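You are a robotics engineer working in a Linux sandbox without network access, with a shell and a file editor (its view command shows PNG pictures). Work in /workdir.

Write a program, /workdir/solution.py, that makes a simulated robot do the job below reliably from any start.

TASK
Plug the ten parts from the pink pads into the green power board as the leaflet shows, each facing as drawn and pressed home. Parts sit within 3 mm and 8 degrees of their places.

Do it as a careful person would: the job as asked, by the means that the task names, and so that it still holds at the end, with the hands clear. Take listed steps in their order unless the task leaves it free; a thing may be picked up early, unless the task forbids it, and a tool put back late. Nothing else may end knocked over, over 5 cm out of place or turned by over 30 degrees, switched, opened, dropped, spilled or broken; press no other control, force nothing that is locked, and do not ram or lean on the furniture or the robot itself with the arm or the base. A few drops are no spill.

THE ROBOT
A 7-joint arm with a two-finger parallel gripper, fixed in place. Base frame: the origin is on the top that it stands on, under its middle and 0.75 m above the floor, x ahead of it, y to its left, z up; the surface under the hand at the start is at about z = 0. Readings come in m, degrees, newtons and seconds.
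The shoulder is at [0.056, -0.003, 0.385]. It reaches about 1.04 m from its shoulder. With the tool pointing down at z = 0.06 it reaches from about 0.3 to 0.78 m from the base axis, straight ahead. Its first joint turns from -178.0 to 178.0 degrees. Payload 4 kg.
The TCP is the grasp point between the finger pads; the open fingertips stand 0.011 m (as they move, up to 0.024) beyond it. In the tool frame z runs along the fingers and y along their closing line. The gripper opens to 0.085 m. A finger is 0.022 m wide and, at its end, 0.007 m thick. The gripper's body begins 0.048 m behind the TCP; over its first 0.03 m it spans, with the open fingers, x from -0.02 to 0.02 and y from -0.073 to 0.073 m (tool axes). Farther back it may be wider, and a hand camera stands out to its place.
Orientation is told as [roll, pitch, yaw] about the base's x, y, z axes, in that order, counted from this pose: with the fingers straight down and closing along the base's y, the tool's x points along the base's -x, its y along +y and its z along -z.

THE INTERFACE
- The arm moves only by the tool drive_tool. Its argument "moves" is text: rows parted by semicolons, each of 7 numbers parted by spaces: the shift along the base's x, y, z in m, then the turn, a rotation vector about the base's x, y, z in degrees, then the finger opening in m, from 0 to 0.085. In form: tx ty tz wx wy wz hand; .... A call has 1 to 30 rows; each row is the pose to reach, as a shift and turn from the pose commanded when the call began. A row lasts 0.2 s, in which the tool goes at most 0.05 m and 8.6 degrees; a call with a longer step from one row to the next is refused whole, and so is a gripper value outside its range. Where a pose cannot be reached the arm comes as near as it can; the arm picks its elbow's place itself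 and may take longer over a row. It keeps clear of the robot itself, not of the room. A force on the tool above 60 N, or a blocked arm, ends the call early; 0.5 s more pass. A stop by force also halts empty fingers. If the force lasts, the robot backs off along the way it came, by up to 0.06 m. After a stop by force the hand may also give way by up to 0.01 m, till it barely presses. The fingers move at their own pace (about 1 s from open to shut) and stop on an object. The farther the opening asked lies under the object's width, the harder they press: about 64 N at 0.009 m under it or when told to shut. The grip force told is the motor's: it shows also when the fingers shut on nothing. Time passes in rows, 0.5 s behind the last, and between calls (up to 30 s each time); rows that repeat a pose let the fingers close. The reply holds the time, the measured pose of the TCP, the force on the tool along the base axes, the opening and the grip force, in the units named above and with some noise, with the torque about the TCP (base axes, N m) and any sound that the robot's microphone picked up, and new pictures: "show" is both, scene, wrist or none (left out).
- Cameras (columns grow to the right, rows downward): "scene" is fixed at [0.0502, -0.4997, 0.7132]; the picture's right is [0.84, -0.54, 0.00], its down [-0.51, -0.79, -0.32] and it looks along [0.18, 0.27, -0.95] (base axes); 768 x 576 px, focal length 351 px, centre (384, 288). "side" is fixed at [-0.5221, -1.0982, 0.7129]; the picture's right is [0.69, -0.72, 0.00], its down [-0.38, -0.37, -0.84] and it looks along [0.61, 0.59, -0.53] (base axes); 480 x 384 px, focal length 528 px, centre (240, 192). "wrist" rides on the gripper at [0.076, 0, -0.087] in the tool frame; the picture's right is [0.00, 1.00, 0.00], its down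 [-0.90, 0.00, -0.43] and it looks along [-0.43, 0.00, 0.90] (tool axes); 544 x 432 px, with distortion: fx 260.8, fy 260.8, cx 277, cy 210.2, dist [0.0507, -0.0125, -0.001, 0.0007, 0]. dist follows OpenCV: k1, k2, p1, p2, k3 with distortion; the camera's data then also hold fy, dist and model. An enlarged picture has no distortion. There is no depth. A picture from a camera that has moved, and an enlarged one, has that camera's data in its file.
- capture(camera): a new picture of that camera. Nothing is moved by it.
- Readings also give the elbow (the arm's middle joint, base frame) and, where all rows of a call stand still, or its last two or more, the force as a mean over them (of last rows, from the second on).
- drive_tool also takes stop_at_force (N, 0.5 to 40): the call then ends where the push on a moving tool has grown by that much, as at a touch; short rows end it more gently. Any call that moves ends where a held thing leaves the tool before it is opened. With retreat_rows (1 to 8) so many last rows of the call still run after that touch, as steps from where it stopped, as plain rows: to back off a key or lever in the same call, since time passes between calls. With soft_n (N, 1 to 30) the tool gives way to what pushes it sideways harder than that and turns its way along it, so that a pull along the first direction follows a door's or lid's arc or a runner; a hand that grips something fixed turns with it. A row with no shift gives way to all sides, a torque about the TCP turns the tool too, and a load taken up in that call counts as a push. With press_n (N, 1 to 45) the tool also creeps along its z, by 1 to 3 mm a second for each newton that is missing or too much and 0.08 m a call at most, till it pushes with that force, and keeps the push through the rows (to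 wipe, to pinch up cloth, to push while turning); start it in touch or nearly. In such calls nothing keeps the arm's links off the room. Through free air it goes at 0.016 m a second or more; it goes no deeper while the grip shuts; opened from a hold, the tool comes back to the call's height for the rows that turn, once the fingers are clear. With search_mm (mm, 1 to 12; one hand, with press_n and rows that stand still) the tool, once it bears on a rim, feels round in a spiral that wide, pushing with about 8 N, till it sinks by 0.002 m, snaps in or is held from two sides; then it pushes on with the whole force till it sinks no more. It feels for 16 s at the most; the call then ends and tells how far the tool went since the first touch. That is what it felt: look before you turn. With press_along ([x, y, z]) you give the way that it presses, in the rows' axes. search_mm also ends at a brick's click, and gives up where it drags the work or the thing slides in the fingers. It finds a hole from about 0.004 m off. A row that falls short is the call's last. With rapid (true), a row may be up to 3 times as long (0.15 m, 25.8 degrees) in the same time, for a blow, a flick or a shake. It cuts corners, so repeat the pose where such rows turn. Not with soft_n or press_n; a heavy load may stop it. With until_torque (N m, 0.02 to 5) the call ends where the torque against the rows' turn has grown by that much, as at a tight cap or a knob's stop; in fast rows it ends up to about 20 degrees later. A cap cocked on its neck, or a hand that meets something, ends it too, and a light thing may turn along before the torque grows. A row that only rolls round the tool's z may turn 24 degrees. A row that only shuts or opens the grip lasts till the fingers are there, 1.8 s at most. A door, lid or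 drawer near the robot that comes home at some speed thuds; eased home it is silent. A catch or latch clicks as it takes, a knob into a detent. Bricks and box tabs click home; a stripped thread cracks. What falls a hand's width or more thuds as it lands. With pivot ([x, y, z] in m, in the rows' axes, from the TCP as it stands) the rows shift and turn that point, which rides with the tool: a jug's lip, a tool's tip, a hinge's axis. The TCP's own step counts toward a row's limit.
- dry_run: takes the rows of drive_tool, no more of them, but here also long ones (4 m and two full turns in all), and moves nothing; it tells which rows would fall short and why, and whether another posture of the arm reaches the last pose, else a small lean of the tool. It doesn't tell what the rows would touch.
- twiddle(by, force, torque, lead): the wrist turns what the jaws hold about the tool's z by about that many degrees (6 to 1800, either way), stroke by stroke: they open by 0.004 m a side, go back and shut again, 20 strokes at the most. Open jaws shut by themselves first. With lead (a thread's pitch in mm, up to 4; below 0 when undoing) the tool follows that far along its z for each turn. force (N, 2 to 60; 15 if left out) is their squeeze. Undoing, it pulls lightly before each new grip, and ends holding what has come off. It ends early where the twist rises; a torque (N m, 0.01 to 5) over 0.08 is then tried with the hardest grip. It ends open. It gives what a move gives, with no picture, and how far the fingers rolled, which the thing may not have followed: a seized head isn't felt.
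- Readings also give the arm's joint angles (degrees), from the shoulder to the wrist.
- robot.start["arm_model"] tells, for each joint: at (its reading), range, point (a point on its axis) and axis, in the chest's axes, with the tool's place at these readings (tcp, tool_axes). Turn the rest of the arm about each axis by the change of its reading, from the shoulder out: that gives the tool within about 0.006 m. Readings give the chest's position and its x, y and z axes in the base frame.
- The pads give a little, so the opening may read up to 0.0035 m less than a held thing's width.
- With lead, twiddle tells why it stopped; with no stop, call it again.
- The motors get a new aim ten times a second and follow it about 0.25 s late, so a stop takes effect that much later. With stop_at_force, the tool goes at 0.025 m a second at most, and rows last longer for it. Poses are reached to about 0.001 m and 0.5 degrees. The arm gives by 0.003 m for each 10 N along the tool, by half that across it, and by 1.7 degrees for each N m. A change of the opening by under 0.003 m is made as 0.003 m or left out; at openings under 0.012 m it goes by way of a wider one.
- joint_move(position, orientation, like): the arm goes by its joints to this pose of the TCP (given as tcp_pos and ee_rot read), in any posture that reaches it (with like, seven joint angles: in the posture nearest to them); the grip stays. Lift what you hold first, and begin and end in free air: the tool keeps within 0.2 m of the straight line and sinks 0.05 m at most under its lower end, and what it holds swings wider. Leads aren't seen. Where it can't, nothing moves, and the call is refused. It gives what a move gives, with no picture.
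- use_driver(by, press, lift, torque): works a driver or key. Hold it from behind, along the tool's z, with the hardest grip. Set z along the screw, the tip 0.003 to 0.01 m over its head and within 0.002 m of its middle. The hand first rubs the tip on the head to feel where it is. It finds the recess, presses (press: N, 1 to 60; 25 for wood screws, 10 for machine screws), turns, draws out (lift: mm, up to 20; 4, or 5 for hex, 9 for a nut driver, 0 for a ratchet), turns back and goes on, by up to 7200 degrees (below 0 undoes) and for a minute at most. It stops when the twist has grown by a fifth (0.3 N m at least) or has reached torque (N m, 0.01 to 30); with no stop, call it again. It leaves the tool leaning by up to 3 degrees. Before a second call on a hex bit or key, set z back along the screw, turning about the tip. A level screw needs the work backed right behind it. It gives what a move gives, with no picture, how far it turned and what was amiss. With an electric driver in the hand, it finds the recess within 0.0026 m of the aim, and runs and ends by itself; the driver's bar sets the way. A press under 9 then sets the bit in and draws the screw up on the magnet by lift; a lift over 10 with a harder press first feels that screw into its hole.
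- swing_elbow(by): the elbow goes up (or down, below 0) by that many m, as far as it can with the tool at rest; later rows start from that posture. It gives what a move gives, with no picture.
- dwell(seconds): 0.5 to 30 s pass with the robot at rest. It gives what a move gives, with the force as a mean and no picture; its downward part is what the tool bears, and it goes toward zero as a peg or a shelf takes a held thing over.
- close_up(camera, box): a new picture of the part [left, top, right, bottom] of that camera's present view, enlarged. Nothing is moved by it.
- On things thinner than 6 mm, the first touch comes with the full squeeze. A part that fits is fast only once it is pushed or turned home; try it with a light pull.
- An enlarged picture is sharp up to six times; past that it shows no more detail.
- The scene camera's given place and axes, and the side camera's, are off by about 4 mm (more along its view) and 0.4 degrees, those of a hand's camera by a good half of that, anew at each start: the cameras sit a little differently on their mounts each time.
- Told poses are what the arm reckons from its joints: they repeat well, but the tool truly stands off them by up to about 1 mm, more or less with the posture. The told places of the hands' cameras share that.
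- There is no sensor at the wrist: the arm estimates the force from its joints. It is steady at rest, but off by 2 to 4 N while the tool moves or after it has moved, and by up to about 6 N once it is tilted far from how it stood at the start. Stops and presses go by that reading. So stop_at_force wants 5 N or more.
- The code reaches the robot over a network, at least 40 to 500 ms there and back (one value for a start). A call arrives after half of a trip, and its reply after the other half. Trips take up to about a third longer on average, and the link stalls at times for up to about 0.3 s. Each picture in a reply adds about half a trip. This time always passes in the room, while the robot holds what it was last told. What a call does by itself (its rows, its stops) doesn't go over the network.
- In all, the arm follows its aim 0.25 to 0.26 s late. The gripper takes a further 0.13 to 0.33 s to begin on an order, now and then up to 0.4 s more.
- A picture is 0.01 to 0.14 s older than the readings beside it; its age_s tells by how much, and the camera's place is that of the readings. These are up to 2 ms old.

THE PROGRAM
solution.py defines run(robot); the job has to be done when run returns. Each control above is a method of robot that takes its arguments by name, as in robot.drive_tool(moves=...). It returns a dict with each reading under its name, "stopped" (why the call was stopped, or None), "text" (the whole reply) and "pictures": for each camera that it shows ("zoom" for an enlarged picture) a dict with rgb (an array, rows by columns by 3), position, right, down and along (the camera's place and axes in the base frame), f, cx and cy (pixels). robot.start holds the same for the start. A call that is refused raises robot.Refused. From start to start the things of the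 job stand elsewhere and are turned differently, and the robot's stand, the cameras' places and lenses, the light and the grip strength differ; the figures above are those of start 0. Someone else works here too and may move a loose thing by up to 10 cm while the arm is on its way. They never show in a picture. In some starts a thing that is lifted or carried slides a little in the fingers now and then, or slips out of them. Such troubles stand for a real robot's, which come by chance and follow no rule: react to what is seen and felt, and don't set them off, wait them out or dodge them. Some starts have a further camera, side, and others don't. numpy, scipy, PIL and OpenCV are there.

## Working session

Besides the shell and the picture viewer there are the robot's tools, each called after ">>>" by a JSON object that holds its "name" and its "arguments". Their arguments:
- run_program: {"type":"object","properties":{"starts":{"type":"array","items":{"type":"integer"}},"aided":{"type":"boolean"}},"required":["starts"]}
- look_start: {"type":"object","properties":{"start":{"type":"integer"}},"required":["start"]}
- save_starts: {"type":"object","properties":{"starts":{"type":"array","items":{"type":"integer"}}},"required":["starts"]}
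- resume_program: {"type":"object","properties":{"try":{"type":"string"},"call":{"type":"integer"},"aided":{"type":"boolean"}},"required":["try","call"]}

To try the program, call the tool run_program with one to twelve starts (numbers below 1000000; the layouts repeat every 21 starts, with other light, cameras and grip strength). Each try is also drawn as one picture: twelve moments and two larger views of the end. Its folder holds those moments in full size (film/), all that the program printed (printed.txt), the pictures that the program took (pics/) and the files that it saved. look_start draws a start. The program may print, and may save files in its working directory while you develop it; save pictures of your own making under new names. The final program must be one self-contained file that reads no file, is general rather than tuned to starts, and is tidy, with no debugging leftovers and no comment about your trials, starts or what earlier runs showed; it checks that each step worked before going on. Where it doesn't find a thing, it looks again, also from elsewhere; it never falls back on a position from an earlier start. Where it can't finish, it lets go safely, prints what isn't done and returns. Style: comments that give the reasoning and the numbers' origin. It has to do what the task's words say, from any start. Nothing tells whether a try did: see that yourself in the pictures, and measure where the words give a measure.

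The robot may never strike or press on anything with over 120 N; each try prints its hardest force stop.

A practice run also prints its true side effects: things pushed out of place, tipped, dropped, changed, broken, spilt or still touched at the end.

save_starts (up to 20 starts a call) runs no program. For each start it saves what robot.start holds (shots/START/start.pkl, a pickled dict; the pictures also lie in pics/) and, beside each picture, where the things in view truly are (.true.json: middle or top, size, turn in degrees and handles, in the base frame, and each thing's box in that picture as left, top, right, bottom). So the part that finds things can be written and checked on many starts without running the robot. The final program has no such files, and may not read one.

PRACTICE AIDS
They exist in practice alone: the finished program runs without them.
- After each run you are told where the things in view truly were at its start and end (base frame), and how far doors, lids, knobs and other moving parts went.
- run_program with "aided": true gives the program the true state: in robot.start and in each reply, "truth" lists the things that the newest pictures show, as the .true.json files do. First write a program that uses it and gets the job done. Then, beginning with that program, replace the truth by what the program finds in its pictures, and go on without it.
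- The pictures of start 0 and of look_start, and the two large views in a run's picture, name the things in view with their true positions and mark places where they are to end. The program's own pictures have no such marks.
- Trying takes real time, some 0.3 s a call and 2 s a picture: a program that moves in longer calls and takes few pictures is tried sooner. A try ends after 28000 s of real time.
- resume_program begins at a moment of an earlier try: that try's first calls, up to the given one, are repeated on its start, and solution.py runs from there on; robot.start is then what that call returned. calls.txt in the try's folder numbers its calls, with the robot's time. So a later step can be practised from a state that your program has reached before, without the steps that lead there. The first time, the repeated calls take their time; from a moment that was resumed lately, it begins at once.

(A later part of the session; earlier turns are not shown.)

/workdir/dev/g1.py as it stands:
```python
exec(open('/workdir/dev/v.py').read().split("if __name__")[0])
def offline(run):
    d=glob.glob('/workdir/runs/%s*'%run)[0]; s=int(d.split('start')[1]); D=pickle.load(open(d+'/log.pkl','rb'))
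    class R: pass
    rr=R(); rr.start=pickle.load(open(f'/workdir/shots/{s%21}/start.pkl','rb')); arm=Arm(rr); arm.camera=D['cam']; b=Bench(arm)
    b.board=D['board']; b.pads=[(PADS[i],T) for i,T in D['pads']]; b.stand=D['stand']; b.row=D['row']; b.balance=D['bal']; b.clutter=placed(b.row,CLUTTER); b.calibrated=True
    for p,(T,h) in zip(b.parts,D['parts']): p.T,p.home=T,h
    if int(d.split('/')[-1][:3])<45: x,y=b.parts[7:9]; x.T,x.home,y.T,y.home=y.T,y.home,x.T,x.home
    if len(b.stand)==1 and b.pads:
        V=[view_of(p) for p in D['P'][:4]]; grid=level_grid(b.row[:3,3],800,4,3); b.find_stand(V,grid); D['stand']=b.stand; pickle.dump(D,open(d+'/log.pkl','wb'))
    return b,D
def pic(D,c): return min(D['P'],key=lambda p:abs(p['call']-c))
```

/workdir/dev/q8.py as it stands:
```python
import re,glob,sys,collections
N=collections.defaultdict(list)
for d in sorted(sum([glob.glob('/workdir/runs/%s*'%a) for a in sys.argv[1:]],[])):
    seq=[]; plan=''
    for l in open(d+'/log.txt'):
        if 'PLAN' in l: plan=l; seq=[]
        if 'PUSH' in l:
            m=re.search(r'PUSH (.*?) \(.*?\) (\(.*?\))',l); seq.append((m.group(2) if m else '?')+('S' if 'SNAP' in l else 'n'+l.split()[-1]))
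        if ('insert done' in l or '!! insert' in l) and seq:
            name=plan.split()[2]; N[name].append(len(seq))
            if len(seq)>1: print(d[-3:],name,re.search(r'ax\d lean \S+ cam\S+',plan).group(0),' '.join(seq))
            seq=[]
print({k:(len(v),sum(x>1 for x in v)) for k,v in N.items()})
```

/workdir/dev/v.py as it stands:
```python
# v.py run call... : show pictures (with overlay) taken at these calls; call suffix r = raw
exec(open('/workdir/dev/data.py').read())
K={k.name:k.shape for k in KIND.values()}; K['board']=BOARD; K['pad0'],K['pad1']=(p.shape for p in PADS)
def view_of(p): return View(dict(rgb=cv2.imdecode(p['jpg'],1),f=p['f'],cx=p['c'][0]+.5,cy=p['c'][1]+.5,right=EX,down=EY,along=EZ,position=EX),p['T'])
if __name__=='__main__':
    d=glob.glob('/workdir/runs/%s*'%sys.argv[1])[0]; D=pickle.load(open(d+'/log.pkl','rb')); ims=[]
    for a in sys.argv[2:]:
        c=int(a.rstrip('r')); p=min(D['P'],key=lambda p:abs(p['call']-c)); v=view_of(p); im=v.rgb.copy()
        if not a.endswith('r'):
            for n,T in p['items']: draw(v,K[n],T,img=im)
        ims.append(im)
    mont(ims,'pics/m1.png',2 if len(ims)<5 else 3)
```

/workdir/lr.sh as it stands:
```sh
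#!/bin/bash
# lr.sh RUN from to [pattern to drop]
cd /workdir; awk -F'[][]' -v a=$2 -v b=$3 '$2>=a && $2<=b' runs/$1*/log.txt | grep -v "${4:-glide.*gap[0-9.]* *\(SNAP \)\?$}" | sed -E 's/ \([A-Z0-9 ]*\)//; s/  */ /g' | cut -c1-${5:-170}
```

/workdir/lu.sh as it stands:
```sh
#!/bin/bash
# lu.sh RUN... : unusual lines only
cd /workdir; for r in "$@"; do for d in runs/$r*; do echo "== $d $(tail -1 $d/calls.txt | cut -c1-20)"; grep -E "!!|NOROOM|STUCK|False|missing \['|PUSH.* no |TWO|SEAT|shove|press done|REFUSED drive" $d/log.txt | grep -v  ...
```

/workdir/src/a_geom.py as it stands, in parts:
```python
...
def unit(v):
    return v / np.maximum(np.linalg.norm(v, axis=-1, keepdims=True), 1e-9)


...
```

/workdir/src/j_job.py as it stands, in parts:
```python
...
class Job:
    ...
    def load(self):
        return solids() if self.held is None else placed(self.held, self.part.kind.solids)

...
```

>>> {"name": "run_program", "arguments": {"starts": [265,266,267,268,269,271]}}

```text
start 265: the program ran to its end; ended at 1465 s after 847 calls; force stops 0; side effects: none; picture: runs/050_start265/film.png
truly, at the start (base frame, m): power board middle [0.062, -0.433, 0.016], turned -86.0 degrees; controller module middle [0.081, -0.184, 0.018], turned -85.0 degrees; display module middle [0.084, -0.259, 0.018], turned 5.0 degrees; driver module middle [0.027, -0.179, 0.022], turned 5.0 degrees; driver module middle [0.028, -0.264, 0.022], turned -85.0 degrees; radio module middle [-0.024, -0.226, 0.03], turned -85.0 degrees; relay middle [0.129, -0.64, 0.013], turned 142.0 degrees; relay middle [0.095, -0.687, 0.025], turned 0.0 degrees; red blade fuse middle [0.041, -0.687, 0.02], turned -90.0 degrees; blue blade fuse middle [0.003, -0.723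, 0.007], turned -3.0 degrees; terminal plug middle [0.129, -0.727, 0.008], turned 8.0 degrees; relay pad middle [0.045, -0.645, 0.009], turned -90.0 degrees; module pad middle [0.032, -0.221, 0.011], turned -85.0 degrees
truly, at the end (base frame, m): power board middle [0.063, -0.433, 0.016], turned -85.0 degrees; controller module middle [0.088, -0.368, 0.032], turned -85.0 degrees; display module middle [0.03, -0.374, 0.032], turned -85.0 degrees; driver module middle [0.035, -0.428, 0.035], turned -86.0 degrees; driver module middle [0.095, -0.423, 0.035], turned -85.0 degrees; radio module middle [0.109, -0.464, 0.044], turned -85.0 degrees; relay middle [0.068, -0.467, 0.039], turned -85.0 degrees; relay middle [0.026, -0.47, 0.039], turned -85.0 degrees; red blade fuse middle [0.112, -0.508, 0.034], turned -85.0 degrees; blue blade fuse middle [0.074, -0.511, 0.034], turned 95.0 degrees; terminal plug middle [0.03, -0.514, 0.035], turned -85.0 degrees; pin header offcut middle [0.176, -0.361, 0.001], turned -110.0 degrees; module pad middle [0.033, -0.221, 0.011], turned -85.0 degrees; lamp circuit board middle [0.225, -0.42, 0.011], turned -99.0 degrees; solder reel middle [0.215, -0.325, 0.011], turned -90.0 degrees; relay pad middle [0.045, -0.645, 0.009], turned -90.0 degrees
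truly, parts that move: brass wool slides from 0 (shut) to 12 (open) mm: -0 at the start, -0 to -0 on the way, -0 at the end; caster ball turns from 0 (shut) to 360 (open) degrees: 0 at the start, 0 to 0 on the way, 0 at the end; rover switch turns from -10 (shut) to 10 (open) degrees: -10 at the start, -10 to -10 on the way, -10 at the end
the tool fell short of its place; looking again
All ten parts are plugged in.
[1, 1, 1, 1, 1, 1, 1, 1, 1, 1] 1759 s real

start 266: the program ran to its end; ended at 1558 s after 851 calls; force stops 0; side effects: none; picture: runs/050_start266/film.png
truly, at the start (base frame, m): power board middle [0.043, -0.432, 0.016], turned -94.0 degrees; controller module middle [0.074, -0.175, 0.018], turned -87.0 degrees; display module middle [0.073, -0.25, 0.018], turned 3.0 degrees; driver module middle [0.019, -0.168, 0.022], turned 3.0 degrees; driver module middle [0.017, -0.253, 0.022], turned -87.0 degrees; radio module middle [-0.033, -0.213, 0.03], turned -87.0 degrees; relay middle [0.126, -0.631, 0.014], turned -69.0 degrees; relay middle [0.093, -0.685, 0.025], turned -2.0 degrees; red blade fuse middle [0.039, -0.683, 0.02], turned -92.0 degrees; blue blade fuse middle [0.121, -0.72, 0.008], turned -4.0 degrees; terminal plug middle [0.058, -0.721, 0.011], turned 24.0 degrees; relay pad middle [0.045, -0.641, 0.009], turned -92.0 degrees; pliers middle [0.208, -0.583, 0.008], turned -73.0 degrees; lamp circuit board middle [0.225, -0.42, 0.011], turned -99.0 degrees; pin header offcut middle [0.176, -0.361, 0.001], turned -110.0 degrees; solder reel middle [0.215, -0.325, 0.011], turned -90.0 degrees
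truly, at the end (base frame, m): power board middle [0.044, -0.433, 0.016], turned -94.0 degrees; controller module middle [0.078, -0.373, 0.032], turned -94.0 degrees; display module middle [0.02, -0.37, 0.032], turned -94.0 degrees; driver module middle [0.016, -0.424, 0.035], turned -94.0 degrees; driver module middle [0.076, -0.428, 0.035], turned -94.0 degrees; radio module middle [0.084, -0.47, 0.044], turned -94.0 degrees; relay middle [0.043, -0.467, 0.039], turned -94.0 degrees; relay middle [0.001, -0.465, 0.039], turned -94.0 degrees; red blade fuse middle [0.08, -0.514, 0.034], turned -94.0 degrees; blue blade fuse middle [0.042, -0.512, 0.034], turned 86.0 degrees; terminal plug middle [-0.002, -0.509, 0.035], turned -94.0 degrees; module pad middle [0.024, -0.21, 0.011], turned -88.0 degrees; board brush middle [0.197, -0.014, 0.005], turned -82.0 degrees; orange loop cap middle [0.189, 0.174, 0.079], turned -48.0 degrees; cleaning alcohol bottle middle [0.189, 0.174, 0.035], turned -48.0 degrees; bind button middle [0.143, 0.32, 0.049], slid to -0.0 (shut 0.0, open 0.001)
truly, parts that move: brass wool slides from 0 (shut) to 12 (open) mm: -0 at the start, -0 to -0 on the way, -0 at the end; caster ball turns from 0 (shut) to 360 (open) degrees: 0 at the start, 0 to 0 on the way, 0 at the end; bind button slides from 0 (shut) to 1 (open) mm: -0 at the start, -0 to -0 on the way, -0 at the end
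All ten parts are plugged in.
[1, 1, 1, 1, 1, 1, 1, 1, 1, 1] 1843 s real

start 267: the program ran to its end; ended at 1110 s after 682 calls; force stops 0; side effects: none; picture: runs/050_start267/film.png
truly, at the start (base frame, m): power board middle [0.05, -0.43, 0.016], turned -90.0 degrees; controller module middle [0.076, -0.168, 0.018], turned -84.0 degrees; display module middle [0.117, -0.259, 0.01], turned -48.0 degrees; driver module middle [0.022, -0.165, 0.022], turned 6.0 degrees; driver module middle [0.025, -0.249, 0.022], turned -84.0 degrees; radio module middle [-0.029, -0.212, 0.03], turned -84.0 degrees; relay middle [0.074, -0.56, 0.01], turned 175.0 degrees; relay middle [0.095, -0.687, 0.025], turned 0.0 degrees; red blade fuse middle [0.041, -0.687, 0.02], turned -90.0 degrees; blue blade fuse middle [-0.02, -0.667, 0.008], turned 149.0 degrees; terminal plug middle [0.035, -0.729, 0.01], turned 90.0 degrees; relay pad middle [0.045, -0.645, 0.009], turned -90.0 degrees; pin header offcut middle [0.176, -0.361, 0.001], turned -110.0 degrees; module pad middle [0.028, -0.206, 0.011], turned -84.0 degrees; lamp circuit board middle [0.225, -0.42, 0.011], turned -99.0 degrees; solder reel middle [0.215, -0.325, 0.011], turned -90.0 degrees
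truly, at the end (base frame, m): power board middle [0.05, -0.431, 0.016], turned -90.0 degrees; controller module middle [0.08, -0.368, 0.032], turned -90.0 degrees; display module middle [0.022, -0.369, 0.032], turned -90.0 degrees; driver module middle [0.022, -0.423, 0.035], turned -90.0 degrees; driver module middle [0.082, -0.423, 0.035], turned -90.0 degrees; radio module middle [0.093, -0.464, 0.044], turned -90.0 degrees; relay middle [0.01, -0.465, 0.039], turned -91.0 degrees; relay middle [0.052, -0.465, 0.039], turned -90.0 degrees; red blade fuse middle [0.092, -0.509, 0.034], turned 90.0 degrees; blue blade fuse middle [0.054, -0.509, 0.034], turned 90.0 degrees; terminal plug middle [0.01, -0.509, 0.035], turned -90.0 degrees; pin header offcut middle [0.176, -0.361, 0.001], turned -110.0 degrees; module pad middle [0.028, -0.206, 0.011], turned -84.0 degrees; lamp circuit board middle [0.225, -0.42, 0.011], turned -99.0 degrees; solder reel middle [0.215, -0.325, 0.011], turned -90.0 degrees; relay pad middle [0.045, -0.645, 0.009], turned -90.0 degrees
truly, parts that move: brass wool slides from 0 (shut) to 12 (open) mm: -0 at the start, -0 to -0 on the way, -0 at the end
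All ten parts are plugged in.
[1, 1, 1, 1, 1, 1, 1, 1, 1, 1] 1394 s real

start 268: the program ran to its end; ended at 1345 s after 802 calls; force stops 0; side effects: none; picture: runs/050_start268/film.png
truly, at the start (base frame, m): power board middle [0.032, -0.463, 0.016], turned -7.0 degrees; controller module middle [0.072, -0.202, 0.018], turned -86.0 degrees; display module middle [0.073, -0.277, 0.018], turned 4.0 degrees; driver module middle [0.018, -0.196, 0.022], turned 4.0 degrees; driver module middle [0.017, -0.281, 0.022], turned -86.0 degrees; radio module middle [-0.034, -0.242, 0.03], turned -86.0 degrees; relay middle [0.086, -0.733, 0.011], turned 115.0 degrees; relay middle [0.095, -0.687, 0.025], turned 0.0 degrees; red blade fuse middle [0.041, -0.687, 0.02], turned -90.0 degrees; blue blade fuse middle [0.13, -0.647, 0.006], turned -2.0 degrees; terminal plug middle [0.019, -0.634, 0.013], turned 27.0 degrees; relay pad middle [0.045, -0.645, 0.009], turned -90.0 degrees; module pad middle [0.023, -0.238, 0.011], turned -86.0 degrees; pin header offcut middle [0.176, -0.361, 0.001], turned -110.0 degrees; pliers middle [0.208, -0.583, 0.008], turned -73.0 degrees; lamp circuit board middle [0.225, -0.42, 0.011], turned -99.0 degrees
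truly, at the end (base frame, m): power board middle [0.032, -0.464, 0.016], turned -7.0 degrees; controller module middle [-0.027, -0.427, 0.032], turned -7.0 degrees; display module middle [-0.033, -0.484, 0.032], turned -7.0 degrees; driver module middle [0.028, -0.431, 0.035], turned -7.0 degrees; driver module middle [0.02, -0.491, 0.035], turned -7.0 degrees; radio module middle [0.071, -0.426, 0.044], turned -7.0 degrees; relay middle [0.061, -0.508, 0.039], turned -7.0 degrees; relay middle [0.066, -0.466, 0.039], turned -7.0 degrees; red blade fuse middle [0.115, -0.432, 0.034], turned -7.0 degrees; blue blade fuse middle [0.11, -0.47, 0.034], turned -7.0 degrees; terminal plug middle [0.104, -0.513, 0.035], turned -7.0 degrees; module pad middle [0.022, -0.238, 0.011], turned -86.0 degrees; lamp circuit board middle [0.225, -0.42, 0.011], turned -99.0 degrees; solder reel middle [0.215, -0.325, 0.011], turned -90.0 degrees; relay pad middle [0.045, -0.645, 0.009], turned -90.0 degrees; pliers middle [0.208, -0.583, 0.008], turned -73.0 degrees
truly, parts that move: brass wool slides from 0 (shut) to 12 (open) mm: -0 at the start, -0 to -0 on the way, -0 at the end; rover switch turns from -10 (shut) to 10 (open) degrees: -10 at the start, -10 to -10 on the way, -10 at the end; caster ball turns from 0 (shut) to 360 (open) degrees: 0 at the start, 0 to 0 on the way, 0 at the end
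the relay (RELAY 2) is nowhere in sight; looking again
All ten parts are plugged in.
[1, 1, 1, 1, 1, 1, 1, 1, 1, 1] 1581 s real

start 269: the program ran to its end; ended at 1133 s after 686 calls; force stops 0; side effects: none; picture: runs/050_start269/film.png
truly, at the start (base frame, m): power board middle [0.043, -0.429, 0.016], turned -94.0 degrees; controller module middle [0.089, -0.182, 0.018], turned -99.0 degrees; display module middle [0.08, -0.288, 0.012], turned 137.0 degrees; driver module middle [0.037, -0.165, 0.022], turned -9.0 degrees; driver module middle [0.018, -0.247, 0.022], turned -99.0 degrees; radio module middle [-0.024, -0.198, 0.03], turned -99.0 degrees; relay middle [0.141, -0.594, 0.008], turned -176.0 degrees; relay middle [0.095, -0.687, 0.025], turned 0.0 degrees; red blade fuse middle [0.041, -0.687, 0.02], turned -90.0 degrees; blue blade fuse middle [-0.022, -0.568, 0.007], turned 102.0 degrees; terminal plug middle [0.138, -0.637, 0.007], turned 26.0 degrees; brass wool middle [0.33, -0.39, 0.022], slid to -0.0 (shut 0.0, open 0.012); soldering iron middle [0.404, -0.31, 0.036], turned 0.0 degrees; brass tip cleaner middle [0.33, -0.39, 0.015], turned -90.0 degrees; solder reel middle [0.215, -0.325, 0.011], turned -90.0 degrees; lamp circuit board middle [0.225, -0.42, 0.011], turned -99.0 degrees
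truly, at the end (base frame, m): power board middle [0.043, -0.429, 0.016], turned -94.0 degrees; controller module middle [0.077, -0.369, 0.032], turned -94.0 degrees; display module middle [0.019, -0.366, 0.032], turned -94.0 degrees; driver module middle [0.015, -0.42, 0.035], turned -94.0 degrees; driver module middle [0.075, -0.424, 0.035], turned -94.0 degrees; radio module middle [0.083, -0.466, 0.044], turned -94.0 degrees; relay middle [0.043, -0.463, 0.039], turned -94.0 degrees; relay middle [0.001, -0.461, 0.039], turned -94.0 degrees; red blade fuse middle [0.08, -0.51, 0.034], turned 87.0 degrees; blue blade fuse middle [0.042, -0.508, 0.034], turned 86.0 degrees; terminal plug middle [-0.002, -0.505, 0.035], turned -94.0 degrees; pin header offcut middle [0.176, -0.361, 0.001], turned -110.0 degrees; lamp circuit board middle [0.225, -0.42, 0.011], turned -99.0 degrees; solder reel middle [0.215, -0.325, 0.011], turned -90.0 degrees; brass wool middle [0.33, -0.39, 0.022], slid to -0.0 (shut 0.0, open 0.012); pliers middle [0.208, -0.583, 0.008], turned -73.0 degrees
truly, parts that move: brass wool slides from 0 (shut) to 12 (open) mm: -0 at the start, -0 to -0 on the way, -0 at the end
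All ten parts are plugged in.
[1, 1, 1, 1, 1, 1, 1, 1, 1, 1] 1409 s real

start 271: the program ran to its end; ended at 1094 s after 668 calls; force stops 0; side effects: none; picture: runs/050_start271/film.png
truly, at the start (base frame, m): power board middle [0.033, -0.42, 0.016], turned -93.0 degrees; controller module middle [0.076, -0.183, 0.018], turned -89.0 degrees; display module middle [0.074, -0.258, 0.018], turned 1.0 degrees; driver module middle [0.022, -0.175, 0.022], turned 1.0 degrees; driver module middle [0.018, -0.259, 0.022], turned -89.0 degrees; radio module middle [-0.032, -0.217, 0.03], turned -89.0 degrees; relay middle [0.031, -0.642, 0.014], turned -103.0 degrees; relay middle [0.094, -0.684, 0.025], turned -5.0 degrees; red blade fuse middle [0.041, -0.68, 0.02], turned -95.0 degrees; blue blade fuse middle [0.002, -0.578, 0.008], turned 93.0 degrees; terminal plug middle [0.136, -0.656, 0.01], turned 1.0 degrees; fume extractor switch middle [0.52, -0.495, 0.149], turned to -10.0 degrees (shut -10.0, open 10.0); extractor rotor middle [0.513, -0.45, 0.074], turned to 0.0 degrees (shut 0.0, open 360.0); soldering iron middle [0.404, -0.31, 0.036], turned 0.0 degrees; fume extractor middle [0.52, -0.45, 0.073], turned -90.0 degrees; brass wool middle [0.33, -0.39, 0.022], slid to -0.0 (shut 0.0, open 0.012)
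truly, at the end (base frame, m): power board middle [0.033, -0.421, 0.016], turned -93.0 degrees; controller module middle [0.066, -0.36, 0.032], turned -93.0 degrees; display module middle [0.008, -0.357, 0.032], turned -93.0 degrees; driver module middle [0.006, -0.411, 0.035], turned -93.0 degrees; driver module middle [0.066, -0.414, 0.035], turned -93.0 degrees; radio module middle [0.074, -0.457, 0.044], turned -93.0 degrees; relay middle [0.033, -0.455, 0.039], turned -93.0 degrees; relay middle [-0.008, -0.453, 0.039], turned -93.0 degrees; red blade fuse middle [0.071, -0.501, 0.034], turned -93.0 degrees; blue blade fuse middle [0.033, -0.499, 0.034], turned 87.0 degrees; terminal plug middle [-0.011, -0.497, 0.035], turned -93.0 degrees; pin header offcut middle [0.176, -0.361, 0.001], turned -110.0 degrees; lamp circuit board middle [0.225, -0.42, 0.011], turned -99.0 degrees; solder reel middle [0.215, -0.325, 0.011], turned -90.0 degrees; pin header offcut middle [0.273, -0.481, 0.001], turned -60.0 degrees; brass wool middle [0.33, -0.39, 0.022], slid to -0.0 (shut 0.0, open 0.012)
truly, parts that move: fume extractor switch turns from -10 (shut) to 10 (open) degrees: -10 at the start, -10 to -10 on the way, -10 at the end; extractor rotor turns from 0 (shut) to 360 (open) degrees: 0 at the start, 0 to 0 on the way, 0 at the end; brass wool slides from 0 (shut) to 12 (open) mm: -0 at the start, -0 to -0 on the way, -0 at the end
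All ten parts are plugged in.
[1, 1, 1, 1, 1, 1, 1, 1, 1, 1] 1386 s real
```

```bash
cd /workdir; ./lu.sh 050; python dev/q8.py 050; ls pics | head -80 | tr '\n' ' '
```

```text
== runs/050_start265 847 1465.0 s close_u
[114] PUSH controller (0.7,-0.2)6.4@2 5.2@7 5.2@10 5.1@17 5.0@22 [1/5.0] 4.7@27 [1/4.8] 3.4@31 [2/4.0] 0.3@27 
[141] PUSH controller  2.2@49 3.2@4 no 49
[143] press done
[170] press done
[359] PLAN relay at [124.2,-646.8,13.9] tilt100 TWO>90 21s w32.0 bite6.1 ax2 lean 13/6 camup
[509] !! insert Mishap the tool fell short of its place
[614] PLAN blue fuse at [3.0,-720.3,6.2] tilt107 TWO>86 11s w19.1 bite2.1 ax0 lean 33/54 camup
[645] PLAN blue fuse at [47.6,-219.3,7.9] tilt86 TWO>86 12s w19.1 bite2.6 ax0 lean 19/19 camdn
[677] PLAN blue fuse at [-13.9,-598.8,7.9] tilt86 SEAT 9s w19.1 bite2.7 ax0 lean 46/40 camup
[765] PLAN terminal plug at [128.9,-722.5,8.4] tilt98 TWO>90 15s w20.8 bite6.3 ax0 lean 17/25 camdn
== runs/050_start266 850 1557.7 s close_u
[145] PUSH display  5.5@18 5.9@2 no 18
[218] PUSH driver (0.2,0.4)6.2@1 5.2@5 5.0@11 4.9@18 4.9@22 [0/4.9] 4.8@26 [0/4.8] 4.8@33 [0/4.8] 4.7@38 [0/4.
[369] PLAN relay at [133.1,-629.4,13.5] tilt90 TWO>90 19s w32.0 bite6.1 ax2 lean 4/4 camdn
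[554] PLAN blue fuse at [120.1,-718.6,9.0] tilt123 TWO>86 29s w19.1 bite3.6 ax0 lean 17/54 camdn
[585] PLAN blue fuse at [-29.7,-171.3,7.9] tilt86 TWO>86 11s w19.1 bite2.8 ax0 lean 14/14 camup
[618] PLAN blue fuse at [-12.6,-593.7,7.9] tilt86 SEAT 8s w19.1 bite2.7 ax0 lean 46/40 camup
[722] PUSH blue fuse 6.0@16 7.0@3 no 16
[752] PLAN terminal plug at [55.5,-719.1,12.5] tilt108 TWO>90 27s w20.8 bite6.0 ax0 lean 33/50 camdn
[850] !! find_board Mishap the board is not in sight
== runs/050_start267 682 1109.8 s close_u
[337] PLAN relay at [73.6,-567.4,11.1] tilt98 TWO>90 15s w21.7 bite9.6 ax0 lean 8/1 camdn
[479] PLAN blue fuse at [-21.3,-669.4,7.9] tilt86 SEAT 8s w19.1 bite2.7 ax0 lean 41/45 camup
[563] PLAN terminal plug at [30.7,-728.5,10.3] tilt89 TWO>90 23s w22.0 bite6.6 ax2 lean 41/30 camup
[625] PUSH terminal plug 6.4@19 6.3@2 no 19
[637] PUSH terminal plug 6.6@15 6.6@2 no 15
[649] PUSH terminal plug 6.7@14 6.6@2 no 14
== runs/050_start268 800 1344.8 s close_u
[34] spot missing ['relay']
[379] spot missing ['relay']
[383] spot missing ['relay']
[395] inspect relay False -0.21/0.22 [51.7,-507.1,34.5]
[400] inspect relay False -0.56/0.33 [54.1,-506.5,43.9]
[411] inspect relay False -0.01/0.57 [60.4,-505.7,22.5]
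[417] spot missing ['relay']
[422] spot missing ['relay']
[427] spot missing ['relay']
[433] spot missing ['relay']
[438] spot missing ['relay']
[443] spot missing ['relay']
[448] spot missing ['relay']
[483] PLAN relay at [78.5,-736.5,9.1] tilt85 TWO>90 33s w32.0 bite5.4 ax2 lean 42/35 camup
[607] PLAN blue fuse at [130.0,-643.5,5.5] tilt86 TWO>86 10s w18.8 bite3.7 ax2 lean 4/25 camdn
[640] PLAN blue fuse at [69.0,-649.8,7.9] tilt86 SEAT 8s w19.1 bite2.7 ax0 lean 46/40 camup
[719] PLAN terminal plug at [16.9,-630.4,12.5] tilt90 TWO>90 12s w22.0 bite6.6 ax2 lean 0/0 camdn
== runs/050_start269 686 1132.6 s close_u
[309] PLAN relay at [142.8,-602.1,7.5] tilt90 TWO>90 28s w32.0 bite5.7 ax2 lean 4/4 camup
[485] PLAN blue fuse at [-24.6,-568.6,7.3] tilt92 TWO>86 12s w18.8 bite3.3 ax2 lean 9/20 camdn
[513] PLAN blue fuse at [70.2,-649.7,7.9] tilt86 SEAT 8s w19.1 bite2.7 ax0 lean 46/40 camup
[597] PLAN terminal plug at [137.0,-633.5,6.5] tilt90 TWO>90 13s w22.0 bite6.1 ax2 lean 5/5 camup
== runs/050_start271 667 1094.2 s close_u
[460] PLAN blue fuse at [-1.1,-577.5,7.9] tilt86 TWO>86 10s w19.1 bite3.6 ax0 lean 1/1 camdn
[491] PLAN blue fuse at [104.1,-642.2,7.9] tilt86 SEAT 7s w19.1 bite2.7 ax0 lean 46/40 camup
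[583] PLAN terminal plug at [136.3,-650.8,9.8] tilt90 TWO>90 13s w22.0 bite6.0 ax2 lean 8/10 camup
266 display ax0 lean 10/10 camup (0.3,-0.4)n18 (0.3,-0.3)S
266 blue ax0 lean 0/0 camup (0.4,0.1)n16 (0.5,0.2)S
267 terminal ax1 lean 60/30 camdn (0.4,-0.1)n19 (0.3,0.3)n15 (1.2,-0.2)n14 (-0.6,-0.4)S
{'controller': (6, 0), 'display': (6, 1), 'driver': (13, 0), 'radio': (6, 0), 'relay': (12, 0), 'red': (6, 0), 'blue': (6, 1), 'terminal': (6, 1)}
m1.png m2.png 
```

```bash
cd /workdir && ls runs | head -8; ls runs/001*/pics runs/002*/pics 2>/dev/null | head -60 | tr '\n' ' '; python - <<'E'
import json,glob
d=json.load(open(glob.glob('/workdir/shots/0/pics/*scene*.true.json')[0]))
t=d if isinstance(d,list) else d.get('things',d)
for x in t:
    if 'fuse' in str(x)[:60] or 'leaflet' in str(x)[:60]: print(x)
E
```

```text
002_start1
004_start7
005_start0
006_start0
007_start0
008_start0
009_start0
010_start0
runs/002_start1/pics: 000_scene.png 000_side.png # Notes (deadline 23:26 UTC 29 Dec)
{'name': 'red blade fuse', 'centre': [0.037, -0.681, 0.02], 'size': [0.019, 0.005, 0.019], 'yaw': -94.0, 'tilt': 0, 'foot_top_z': [0.011, 0.03], 'box': [430, 500, 438, 514]}
{'name': 'blue blade fuse', 'centre': [0.125, -0.659, 0.008], 'size': [0.019, 0.005, 0.019], 'yaw': 47.0, 'tilt': 106, 'foot_top_z': [0.0, 0.015], 'box': [459, 457, 470, 470]}
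```

```bash
cd /workdir && for d in runs/00[4-9]* runs/01[0-2]*; do echo $d $(ls $d $d/pics | tr '\n' ' ' | cut -c1-200); done; ls start0/pics tmp | tr '\n' ' ' | cut -c1-600
```

```text
runs/004_start7 runs/004_start7: board.pkl calls.txt film.png leaf.pkl mod.pkl pics printed.txt rel.pkl solution.py runs/004_start7/pics: 001_zoom.png 008_zoom.png 012_wrist.png
runs/005_start0 runs/005_start0: calls.txt film.png printed.txt solution.py
runs/006_start0 runs/006_start0: calls.txt film.png log.pkl printed.txt solution.py
runs/007_start0 runs/007_start0: calls.txt film.png log.pkl printed.txt solution.py
runs/008_start0 runs/008_start0: calls.txt film.png log.pkl printed.txt solution.py
runs/009_start0 runs/009_start0: calls.txt film.png log.pkl printed.txt solution.py
runs/010_start0 runs/010_start0: calls.txt film.png log.pkl printed.txt solution.py
runs/011_start1 runs/011_start1: calls.txt film.png printed.txt solution.py
runs/011_start3 runs/011_start3: calls.txt film.png printed.txt solution.py
runs/012_start1 runs/012_start1: calls.txt film.png log.pkl printed.txt solution.py
runs/012_start3 runs/012_start3: calls.txt film.png log.pkl printed.txt solution.py
start0/pics: 000_scene.json 000_scene.png 000_side.json 000_side.png 000_wrist.json 000_wrist.png  tmp: a.txt b.txt edit1.py edit2.py edit3.py edit4.py probA.pkl probB.pkl ls: cannot access 'runs/005_start0/pics': No such file or directory
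ls: cannot access 'runs/006_start0/pics': No such file or directory
ls: cannot access 'runs/007_start0/pics': No such file or directory
ls: cannot access 'runs/008_start0/pics': No such file or directory
ls: cannot access 'runs/009_start0/pics': No such file or directory
ls: cannot access 'runs/010_start0/pics': No such file or directory
ls: cannot access 'runs/011_start1/pics': No such file or directory
ls: cannot access 'runs/011_start3/pics': No such file or directory
ls: cannot access 'runs/012_start1/pics': No such file or directory
ls: cannot access 'runs/012_start3/pics': No such file or directory
```

```bash
cd /workdir && python - <<'E'
import pickle,cv2,numpy as np
L=pickle.load(open('runs/004_start7/leaf.pkl','rb'))
print(type(L),len(L))
L=L if isinstance(L,list) else list(L.values())
ims=[(p['rgb'] if isinstance(p,dict) else p) for p in L]
print([getattr(i,'shape',None) for i in ims])
ims=ims[:6]
while len(ims)%3: ims.append(ims[0]*0)
cv2.imwrite('pics/m1.png',np.vstack([np.hstack(ims[i:i+3]) for i in range(0,len(ims),3)])[...,::-1])
E
```

```text
<class 'dict'> 5Traceback (most recent call last):
  File "<stdin>", line 5, in <module>
KeyError: 'rgb'
```

View /workdir/pics/m1.png

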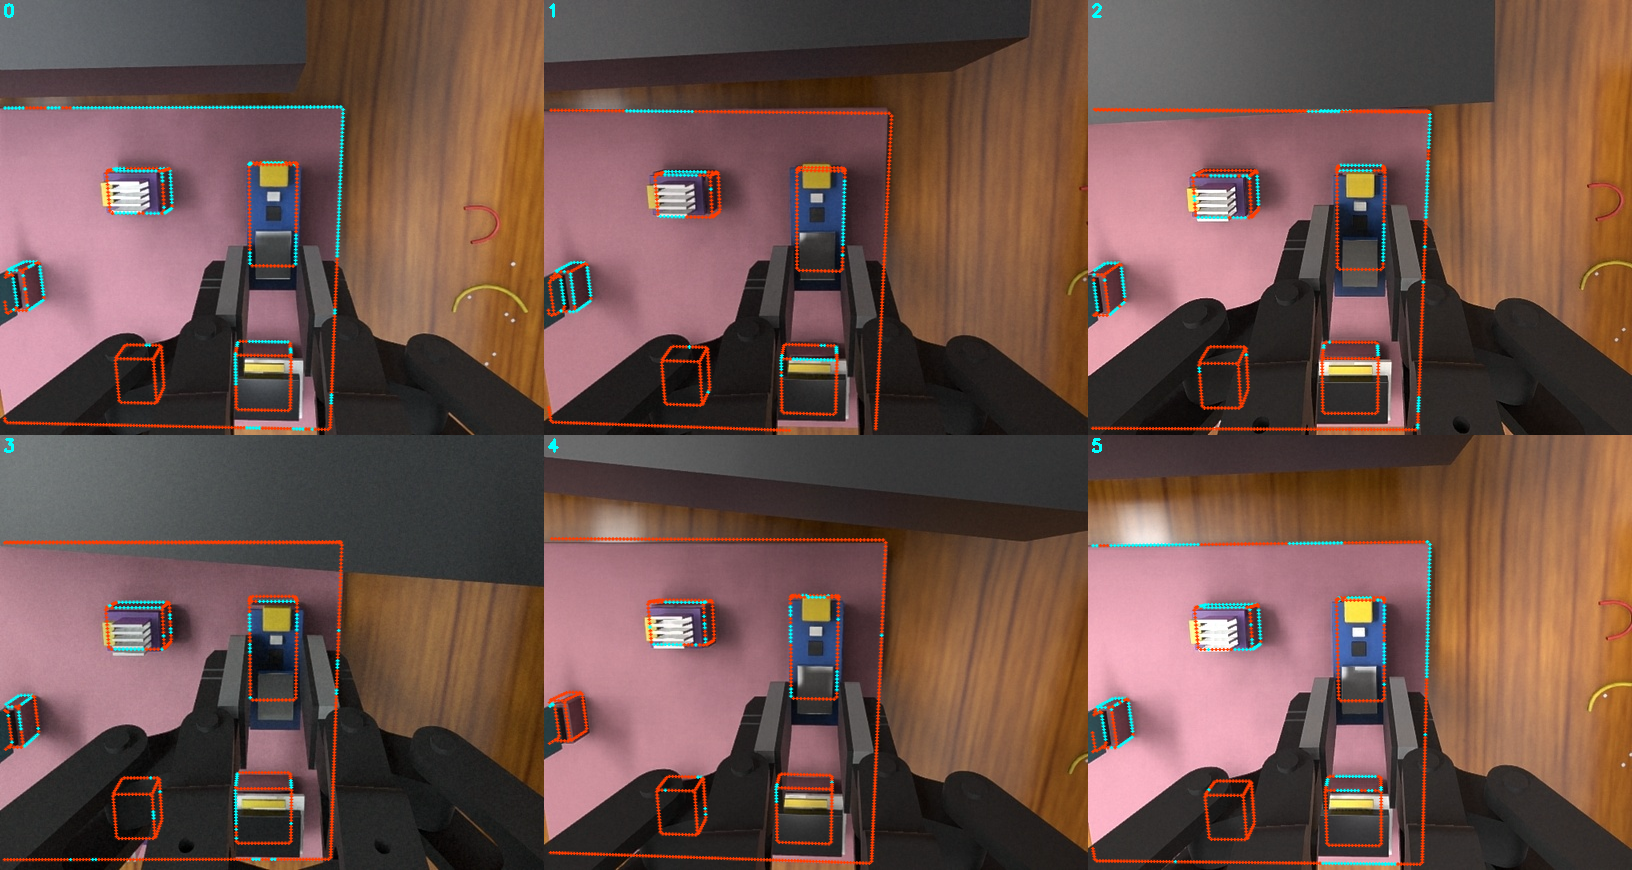

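```bash
cd /workdir && python - <<'E'
import pickle,cv2,numpy as np
L=pickle.load(open('runs/004_start7/leaf.pkl','rb'))
ims=[]
def walk(x):
    if isinstance(x,dict):
        if 'rgb' in x: ims.append(x['rgb'])
        else:
            for v in x.values(): walk(v)
    elif isinstance(x,(list,tuple)):
        for v in x: walk(v)
walk(L); print([i.shape for i in ims])
ims=[cv2.resize(i,(544,432)) for i in ims[:6]]
while len(ims)%3: ims.append(ims[0]*0)
cv2.imwrite('pics/m2.png',np.vstack([np.hstack(ims[i:i+3]) for i in range(0,len(ims),3)])[...,::-1])
E
```

```text
[(576, 768, 3)]
```

View /workdir/pics/m2.png

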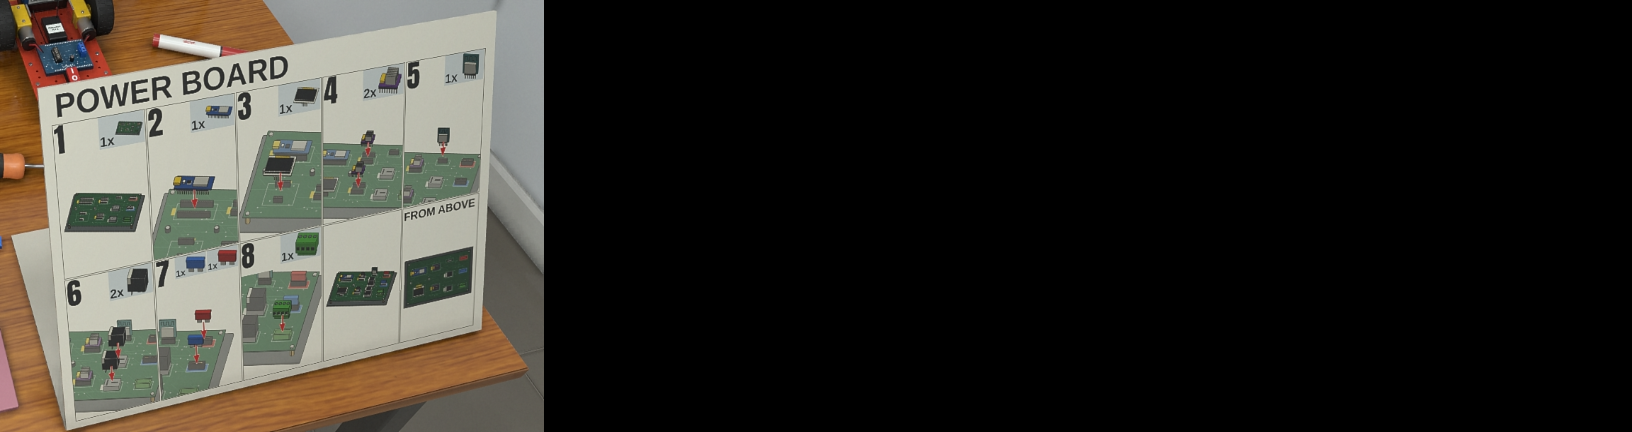

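```bash
cd /workdir && cat > dev/q10.py <<'E'
exec(open('/workdir/dev/g1.py').read())
ims=[]
for run in ('050_start265','050_start267','050_start269','050_start268'):
    d=glob.glob('/workdir/runs/%s*'%run)[0]; D=pickle.load(open(d+'/log.pkl','rb'))
    P=[p for p in D['P'] if p['tag']=='insp' and p['items'][0][0]=='red fuse'][:2]
    for p in P:
        T=p['items'][0][1]; print(run,p['call'],unit(p['T'][:3,3]-T[:3,3]).round(2)); ims.append(cv2.resize(view_of(p).rgb,(400,318)))
L=pickle.load(open('runs/004_start7/leaf.pkl','rb'))
def walk(x):
    if isinstance(x,dict):
        if 'rgb' in x: return x['rgb']
        for v in x.values():
            r=walk(v)
            if r is not None: return r
im=walk(L); ims.append(cv2.resize(im[325:490,200:408],(400,318),interpolation=cv2.INTER_CUBIC))
cv2.imwrite('pics/m2.png',np.vstack([np.hstack(ims[i:i+3]) for i in range(0,9,3)])[...,::-1])
E
python dev/q10.py
```

```text
050_start265 473 [0.22 0.37 0.9 ]
050_start265 476 [-0.44 -0.01  0.9 ]
050_start267 413 [0.22 0.38 0.9 ]
050_start267 416 [-0.44 -0.    0.9 ]
050_start269 426 [0.37 0.2  0.91]
050_start269 429 [-0.45 -0.    0.89]
050_start268 552 [0.38 0.22 0.9 ]
050_start268 555 [-0.36  0.23  0.9 ]
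```

View /workdir/pics/m2.png

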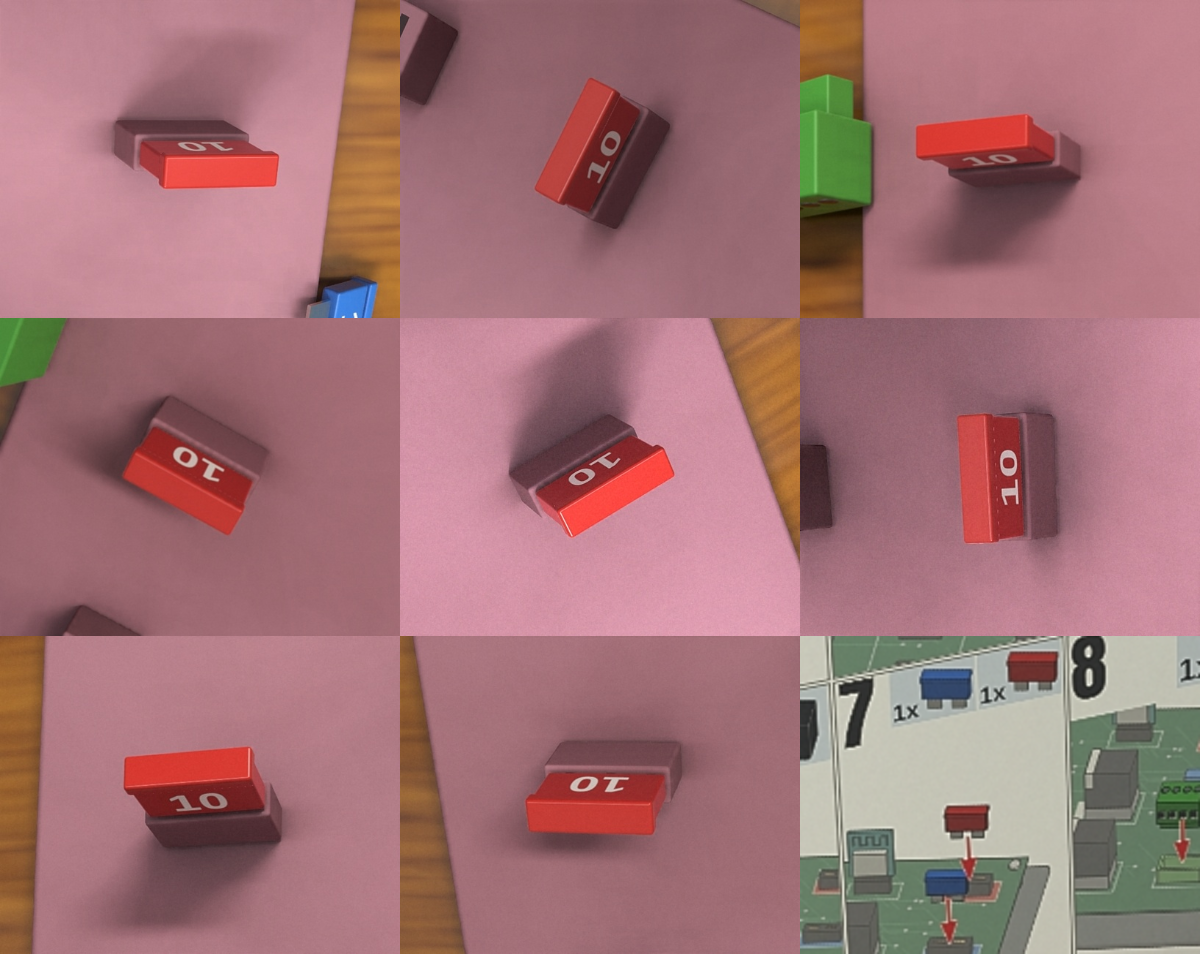

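```bash
cd /workdir && ./lr.sh 050_start265 105 180 "" 260 | grep -v "  board"; echo; ./lr.sh 050_start265 488 512 xxx 120; echo;  ./lr.sh 050_start266 218 262 "" 260; python dev/v.py 050_start266 846r 850r 833r 837r
```

```text
[114] PUSH controller (0.7,-0.2)6.4@2 5.2@7 5.2@10 5.1@17 5.0@22 [1/5.0] 4.7@27 [1/4.8] 3.4@31 [2/4.0] 0.3@27 [4/2.7] 2.0@33 [4/2.5] 0.7@33 [4/2.7] -0.1@33 [5/2.7] 2.7@2 no 33
[115] held [0.1,0.7,-8.2] [-5.4,0.4,2.6] 0.62 grip 45.6 46N
[116] grip 51.7 -> 51.7 0N F [-0.4,-0.4,0.4]
[118] insert done
[123] inspect controller True 0.82/0.81 [87.6,-368.8,33.9]
[123] pad 0.81 [54.8,-146.9,33.9]
[124] grip 0.0 -> 0.0 36N F [1.1,-0.6,0.0]
[127] board [-0.2,0.4,-0.2] 0.61
[131] glide z65.6 aim61.6 xy [0.1,-0.4] F [2.0,-0.0,3.0] gap0.0 stopped in r
[141] PUSH controller (-1.3,-0.1)3.7@8 3.3@13 2.7@20 2.4@24 2.3@31 2.3@36 2.3@41 2.2@49 3.2@4 no 49
[143] press done
[148] inspect controller True 0.81/0.79 [87.5,-368.7,34.0]
[148] pad 0.79 [54.7,-146.7,34.0]
[149] grip 0.0 -> 0.0 36N F [2.0,0.0,0.7]
[151] board [0.2,-0.5,-0.1] 0.62
[161] glide z65.5 aim61.5 xy [0.1,-1.1] F [1.0,-0.0,2.0] gap0.0 stopped in r
[168] PUSH controller (0.0,0.3)4.0@9 3.7@14 3.2@21 3.0@23 (0.8,0.1)-0.9@22 (-2.2,0.1)-0.2@3 SNAP
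[170] press done
[171] board [-0.1,0.1,0.1] 0.63
[172] shows_home controller True 0.81 [-0.2,0.0,-0.2,0.5,0.3,-0.1]
[177] inspect display True 0.90/0.87 [83.5,-258.9,17.0]
[178] pad 0.62 [0.0,0.0,-0.6]
[178] PLAN display at [83.5,-258.9,17.0] tilt0 dir 1s w34.0 bite6.2 ax0 lean 10/10 camup tip [0.0,0.8,-1.5]
[179] grip 40.0 -> 40.1 0N F [2.5,-0.8,1.1]

[488] grip 0.0 -> 18.8 49N F [0.3,-1.7,2.0]
[493] draw_out done
[493] pick done
[494] held [0.1,-0.0,0.2] [-0.0,-0.2,0.0] 0.74 grip 18.8 49N
[499] board [-0.0,0.6,-0.1] 0.72
[500] held [0.2,-0.4,0.3] [-0.2,-0.3,-0.1] 0.76 grip 19.2 49N
[501] glide z71.5 aim72.2 xy [0.1,-0.2] F [-0.0,-2.0,1.0] gap19.2 SNAP 
[502] board [0.0,0.4,-0.2] 0.73
[503] held [0.3,-0.4,0.3] [-0.2,-0.2,-0.1] 0.84 grip 19.2 48N
[504] glide z67.3 aim65.8 xy [-0.1,-0.3] F [-1.0,-1.0,5.0] gap19.2 SNAP 
[505] glide z66.9 aim65.8 xy [-0.1,-0.5] F [-0.0,0.0,6.0] gap19.2 SNAP 
[506] glide z66.5 aim65.8 xy [0.1,-0.8] F [-2.0,-1.0,6.0] gap19.2 SNAP 
[507] glide z66.2 aim65.8 xy [0.1,-1.1] F [-1.0,-2.0,4.0] gap19.2 SNAP 
[508] glide z66.2 aim65.8 xy [0.2,-1.0] F [-2.0,-3.0,4.0] gap19.2 SNAP 
[509] glide z66.3 aim65.8 xy [0.1,-0.6] F [-2.0,-4.0,4.0] gap19.2 SNAP 
[509] !! insert Mishap the tool fell short of its place
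[512] held [0.2,-0.4,0.3] [-0.2,-0.3,-0.0] 0.77 grip 19.2 49N

[218] PUSH driver (0.2,0.4)6.2@1 5.2@5 5.0@11 4.9@18 4.9@22 [0/4.9] 4.8@26 [0/4.8] 4.8@33 [0/4.8] 4.7@38 [0/4.7] 4.7@42 [0/4.7] 4.5@49 [1/4.6] 5.0@2 no 49
[219] held [-0.4,0.2,0.4] [0.3,0.1,0.0] 0.66 grip 11.2 71N
[220] grip 17.4 -> 17.9 0N F [-1.4,1.4,-0.2]
[222] insert done
[227] inspect driver True 0.54/0.76 [73.8,-431.2,36.3]
[227] pad 0.57 [30.4,210.9,36.9]
[227] PLAN driver at [73.8,-431.2,36.3] tilt0 dir 1s w11.4 bite9.9 ax1 lean 0/0 camup tip [2.0,0.0,5.0]
[228] grip 17.4 -> 17.9 0N F [-1.1,0.4,-0.6]
[235] grip 0.0 -> 11.2 72N F [-1.1,0.4,0.5]
[237] draw_out done
[237] pick done
[238] held [-0.1,0.3,-0.1] [-0.2,0.2,0.1] 0.69 grip 11.2 72N
[240] board [0.2,-0.0,0.3] 0.70
[241] held [-0.1,0.3,-0.1] [-0.2,0.2,0.1] 0.66 grip 11.2 72N
[243] board [0.1,0.3,-0.4] 0.70
[244] held [-0.1,0.3,-0.1] [-0.2,0.1,0.1] 0.68 grip 11.2 72N
[259] PUSH driver (0.3,0.2)6.5@4 5.8@7 5.4@12 5.0@16 4.7@21 [0/4.7] 4.5@26 [0/4.5] 2.4@27 [0/2.4] (0.1,0.1)-0.4@26 (0.1,0.1)-0.4@1 SNAP
[260] grip 17.4 -> 17.9 0N F [-0.9,-0.1,-0.2]
[262] insert done
```

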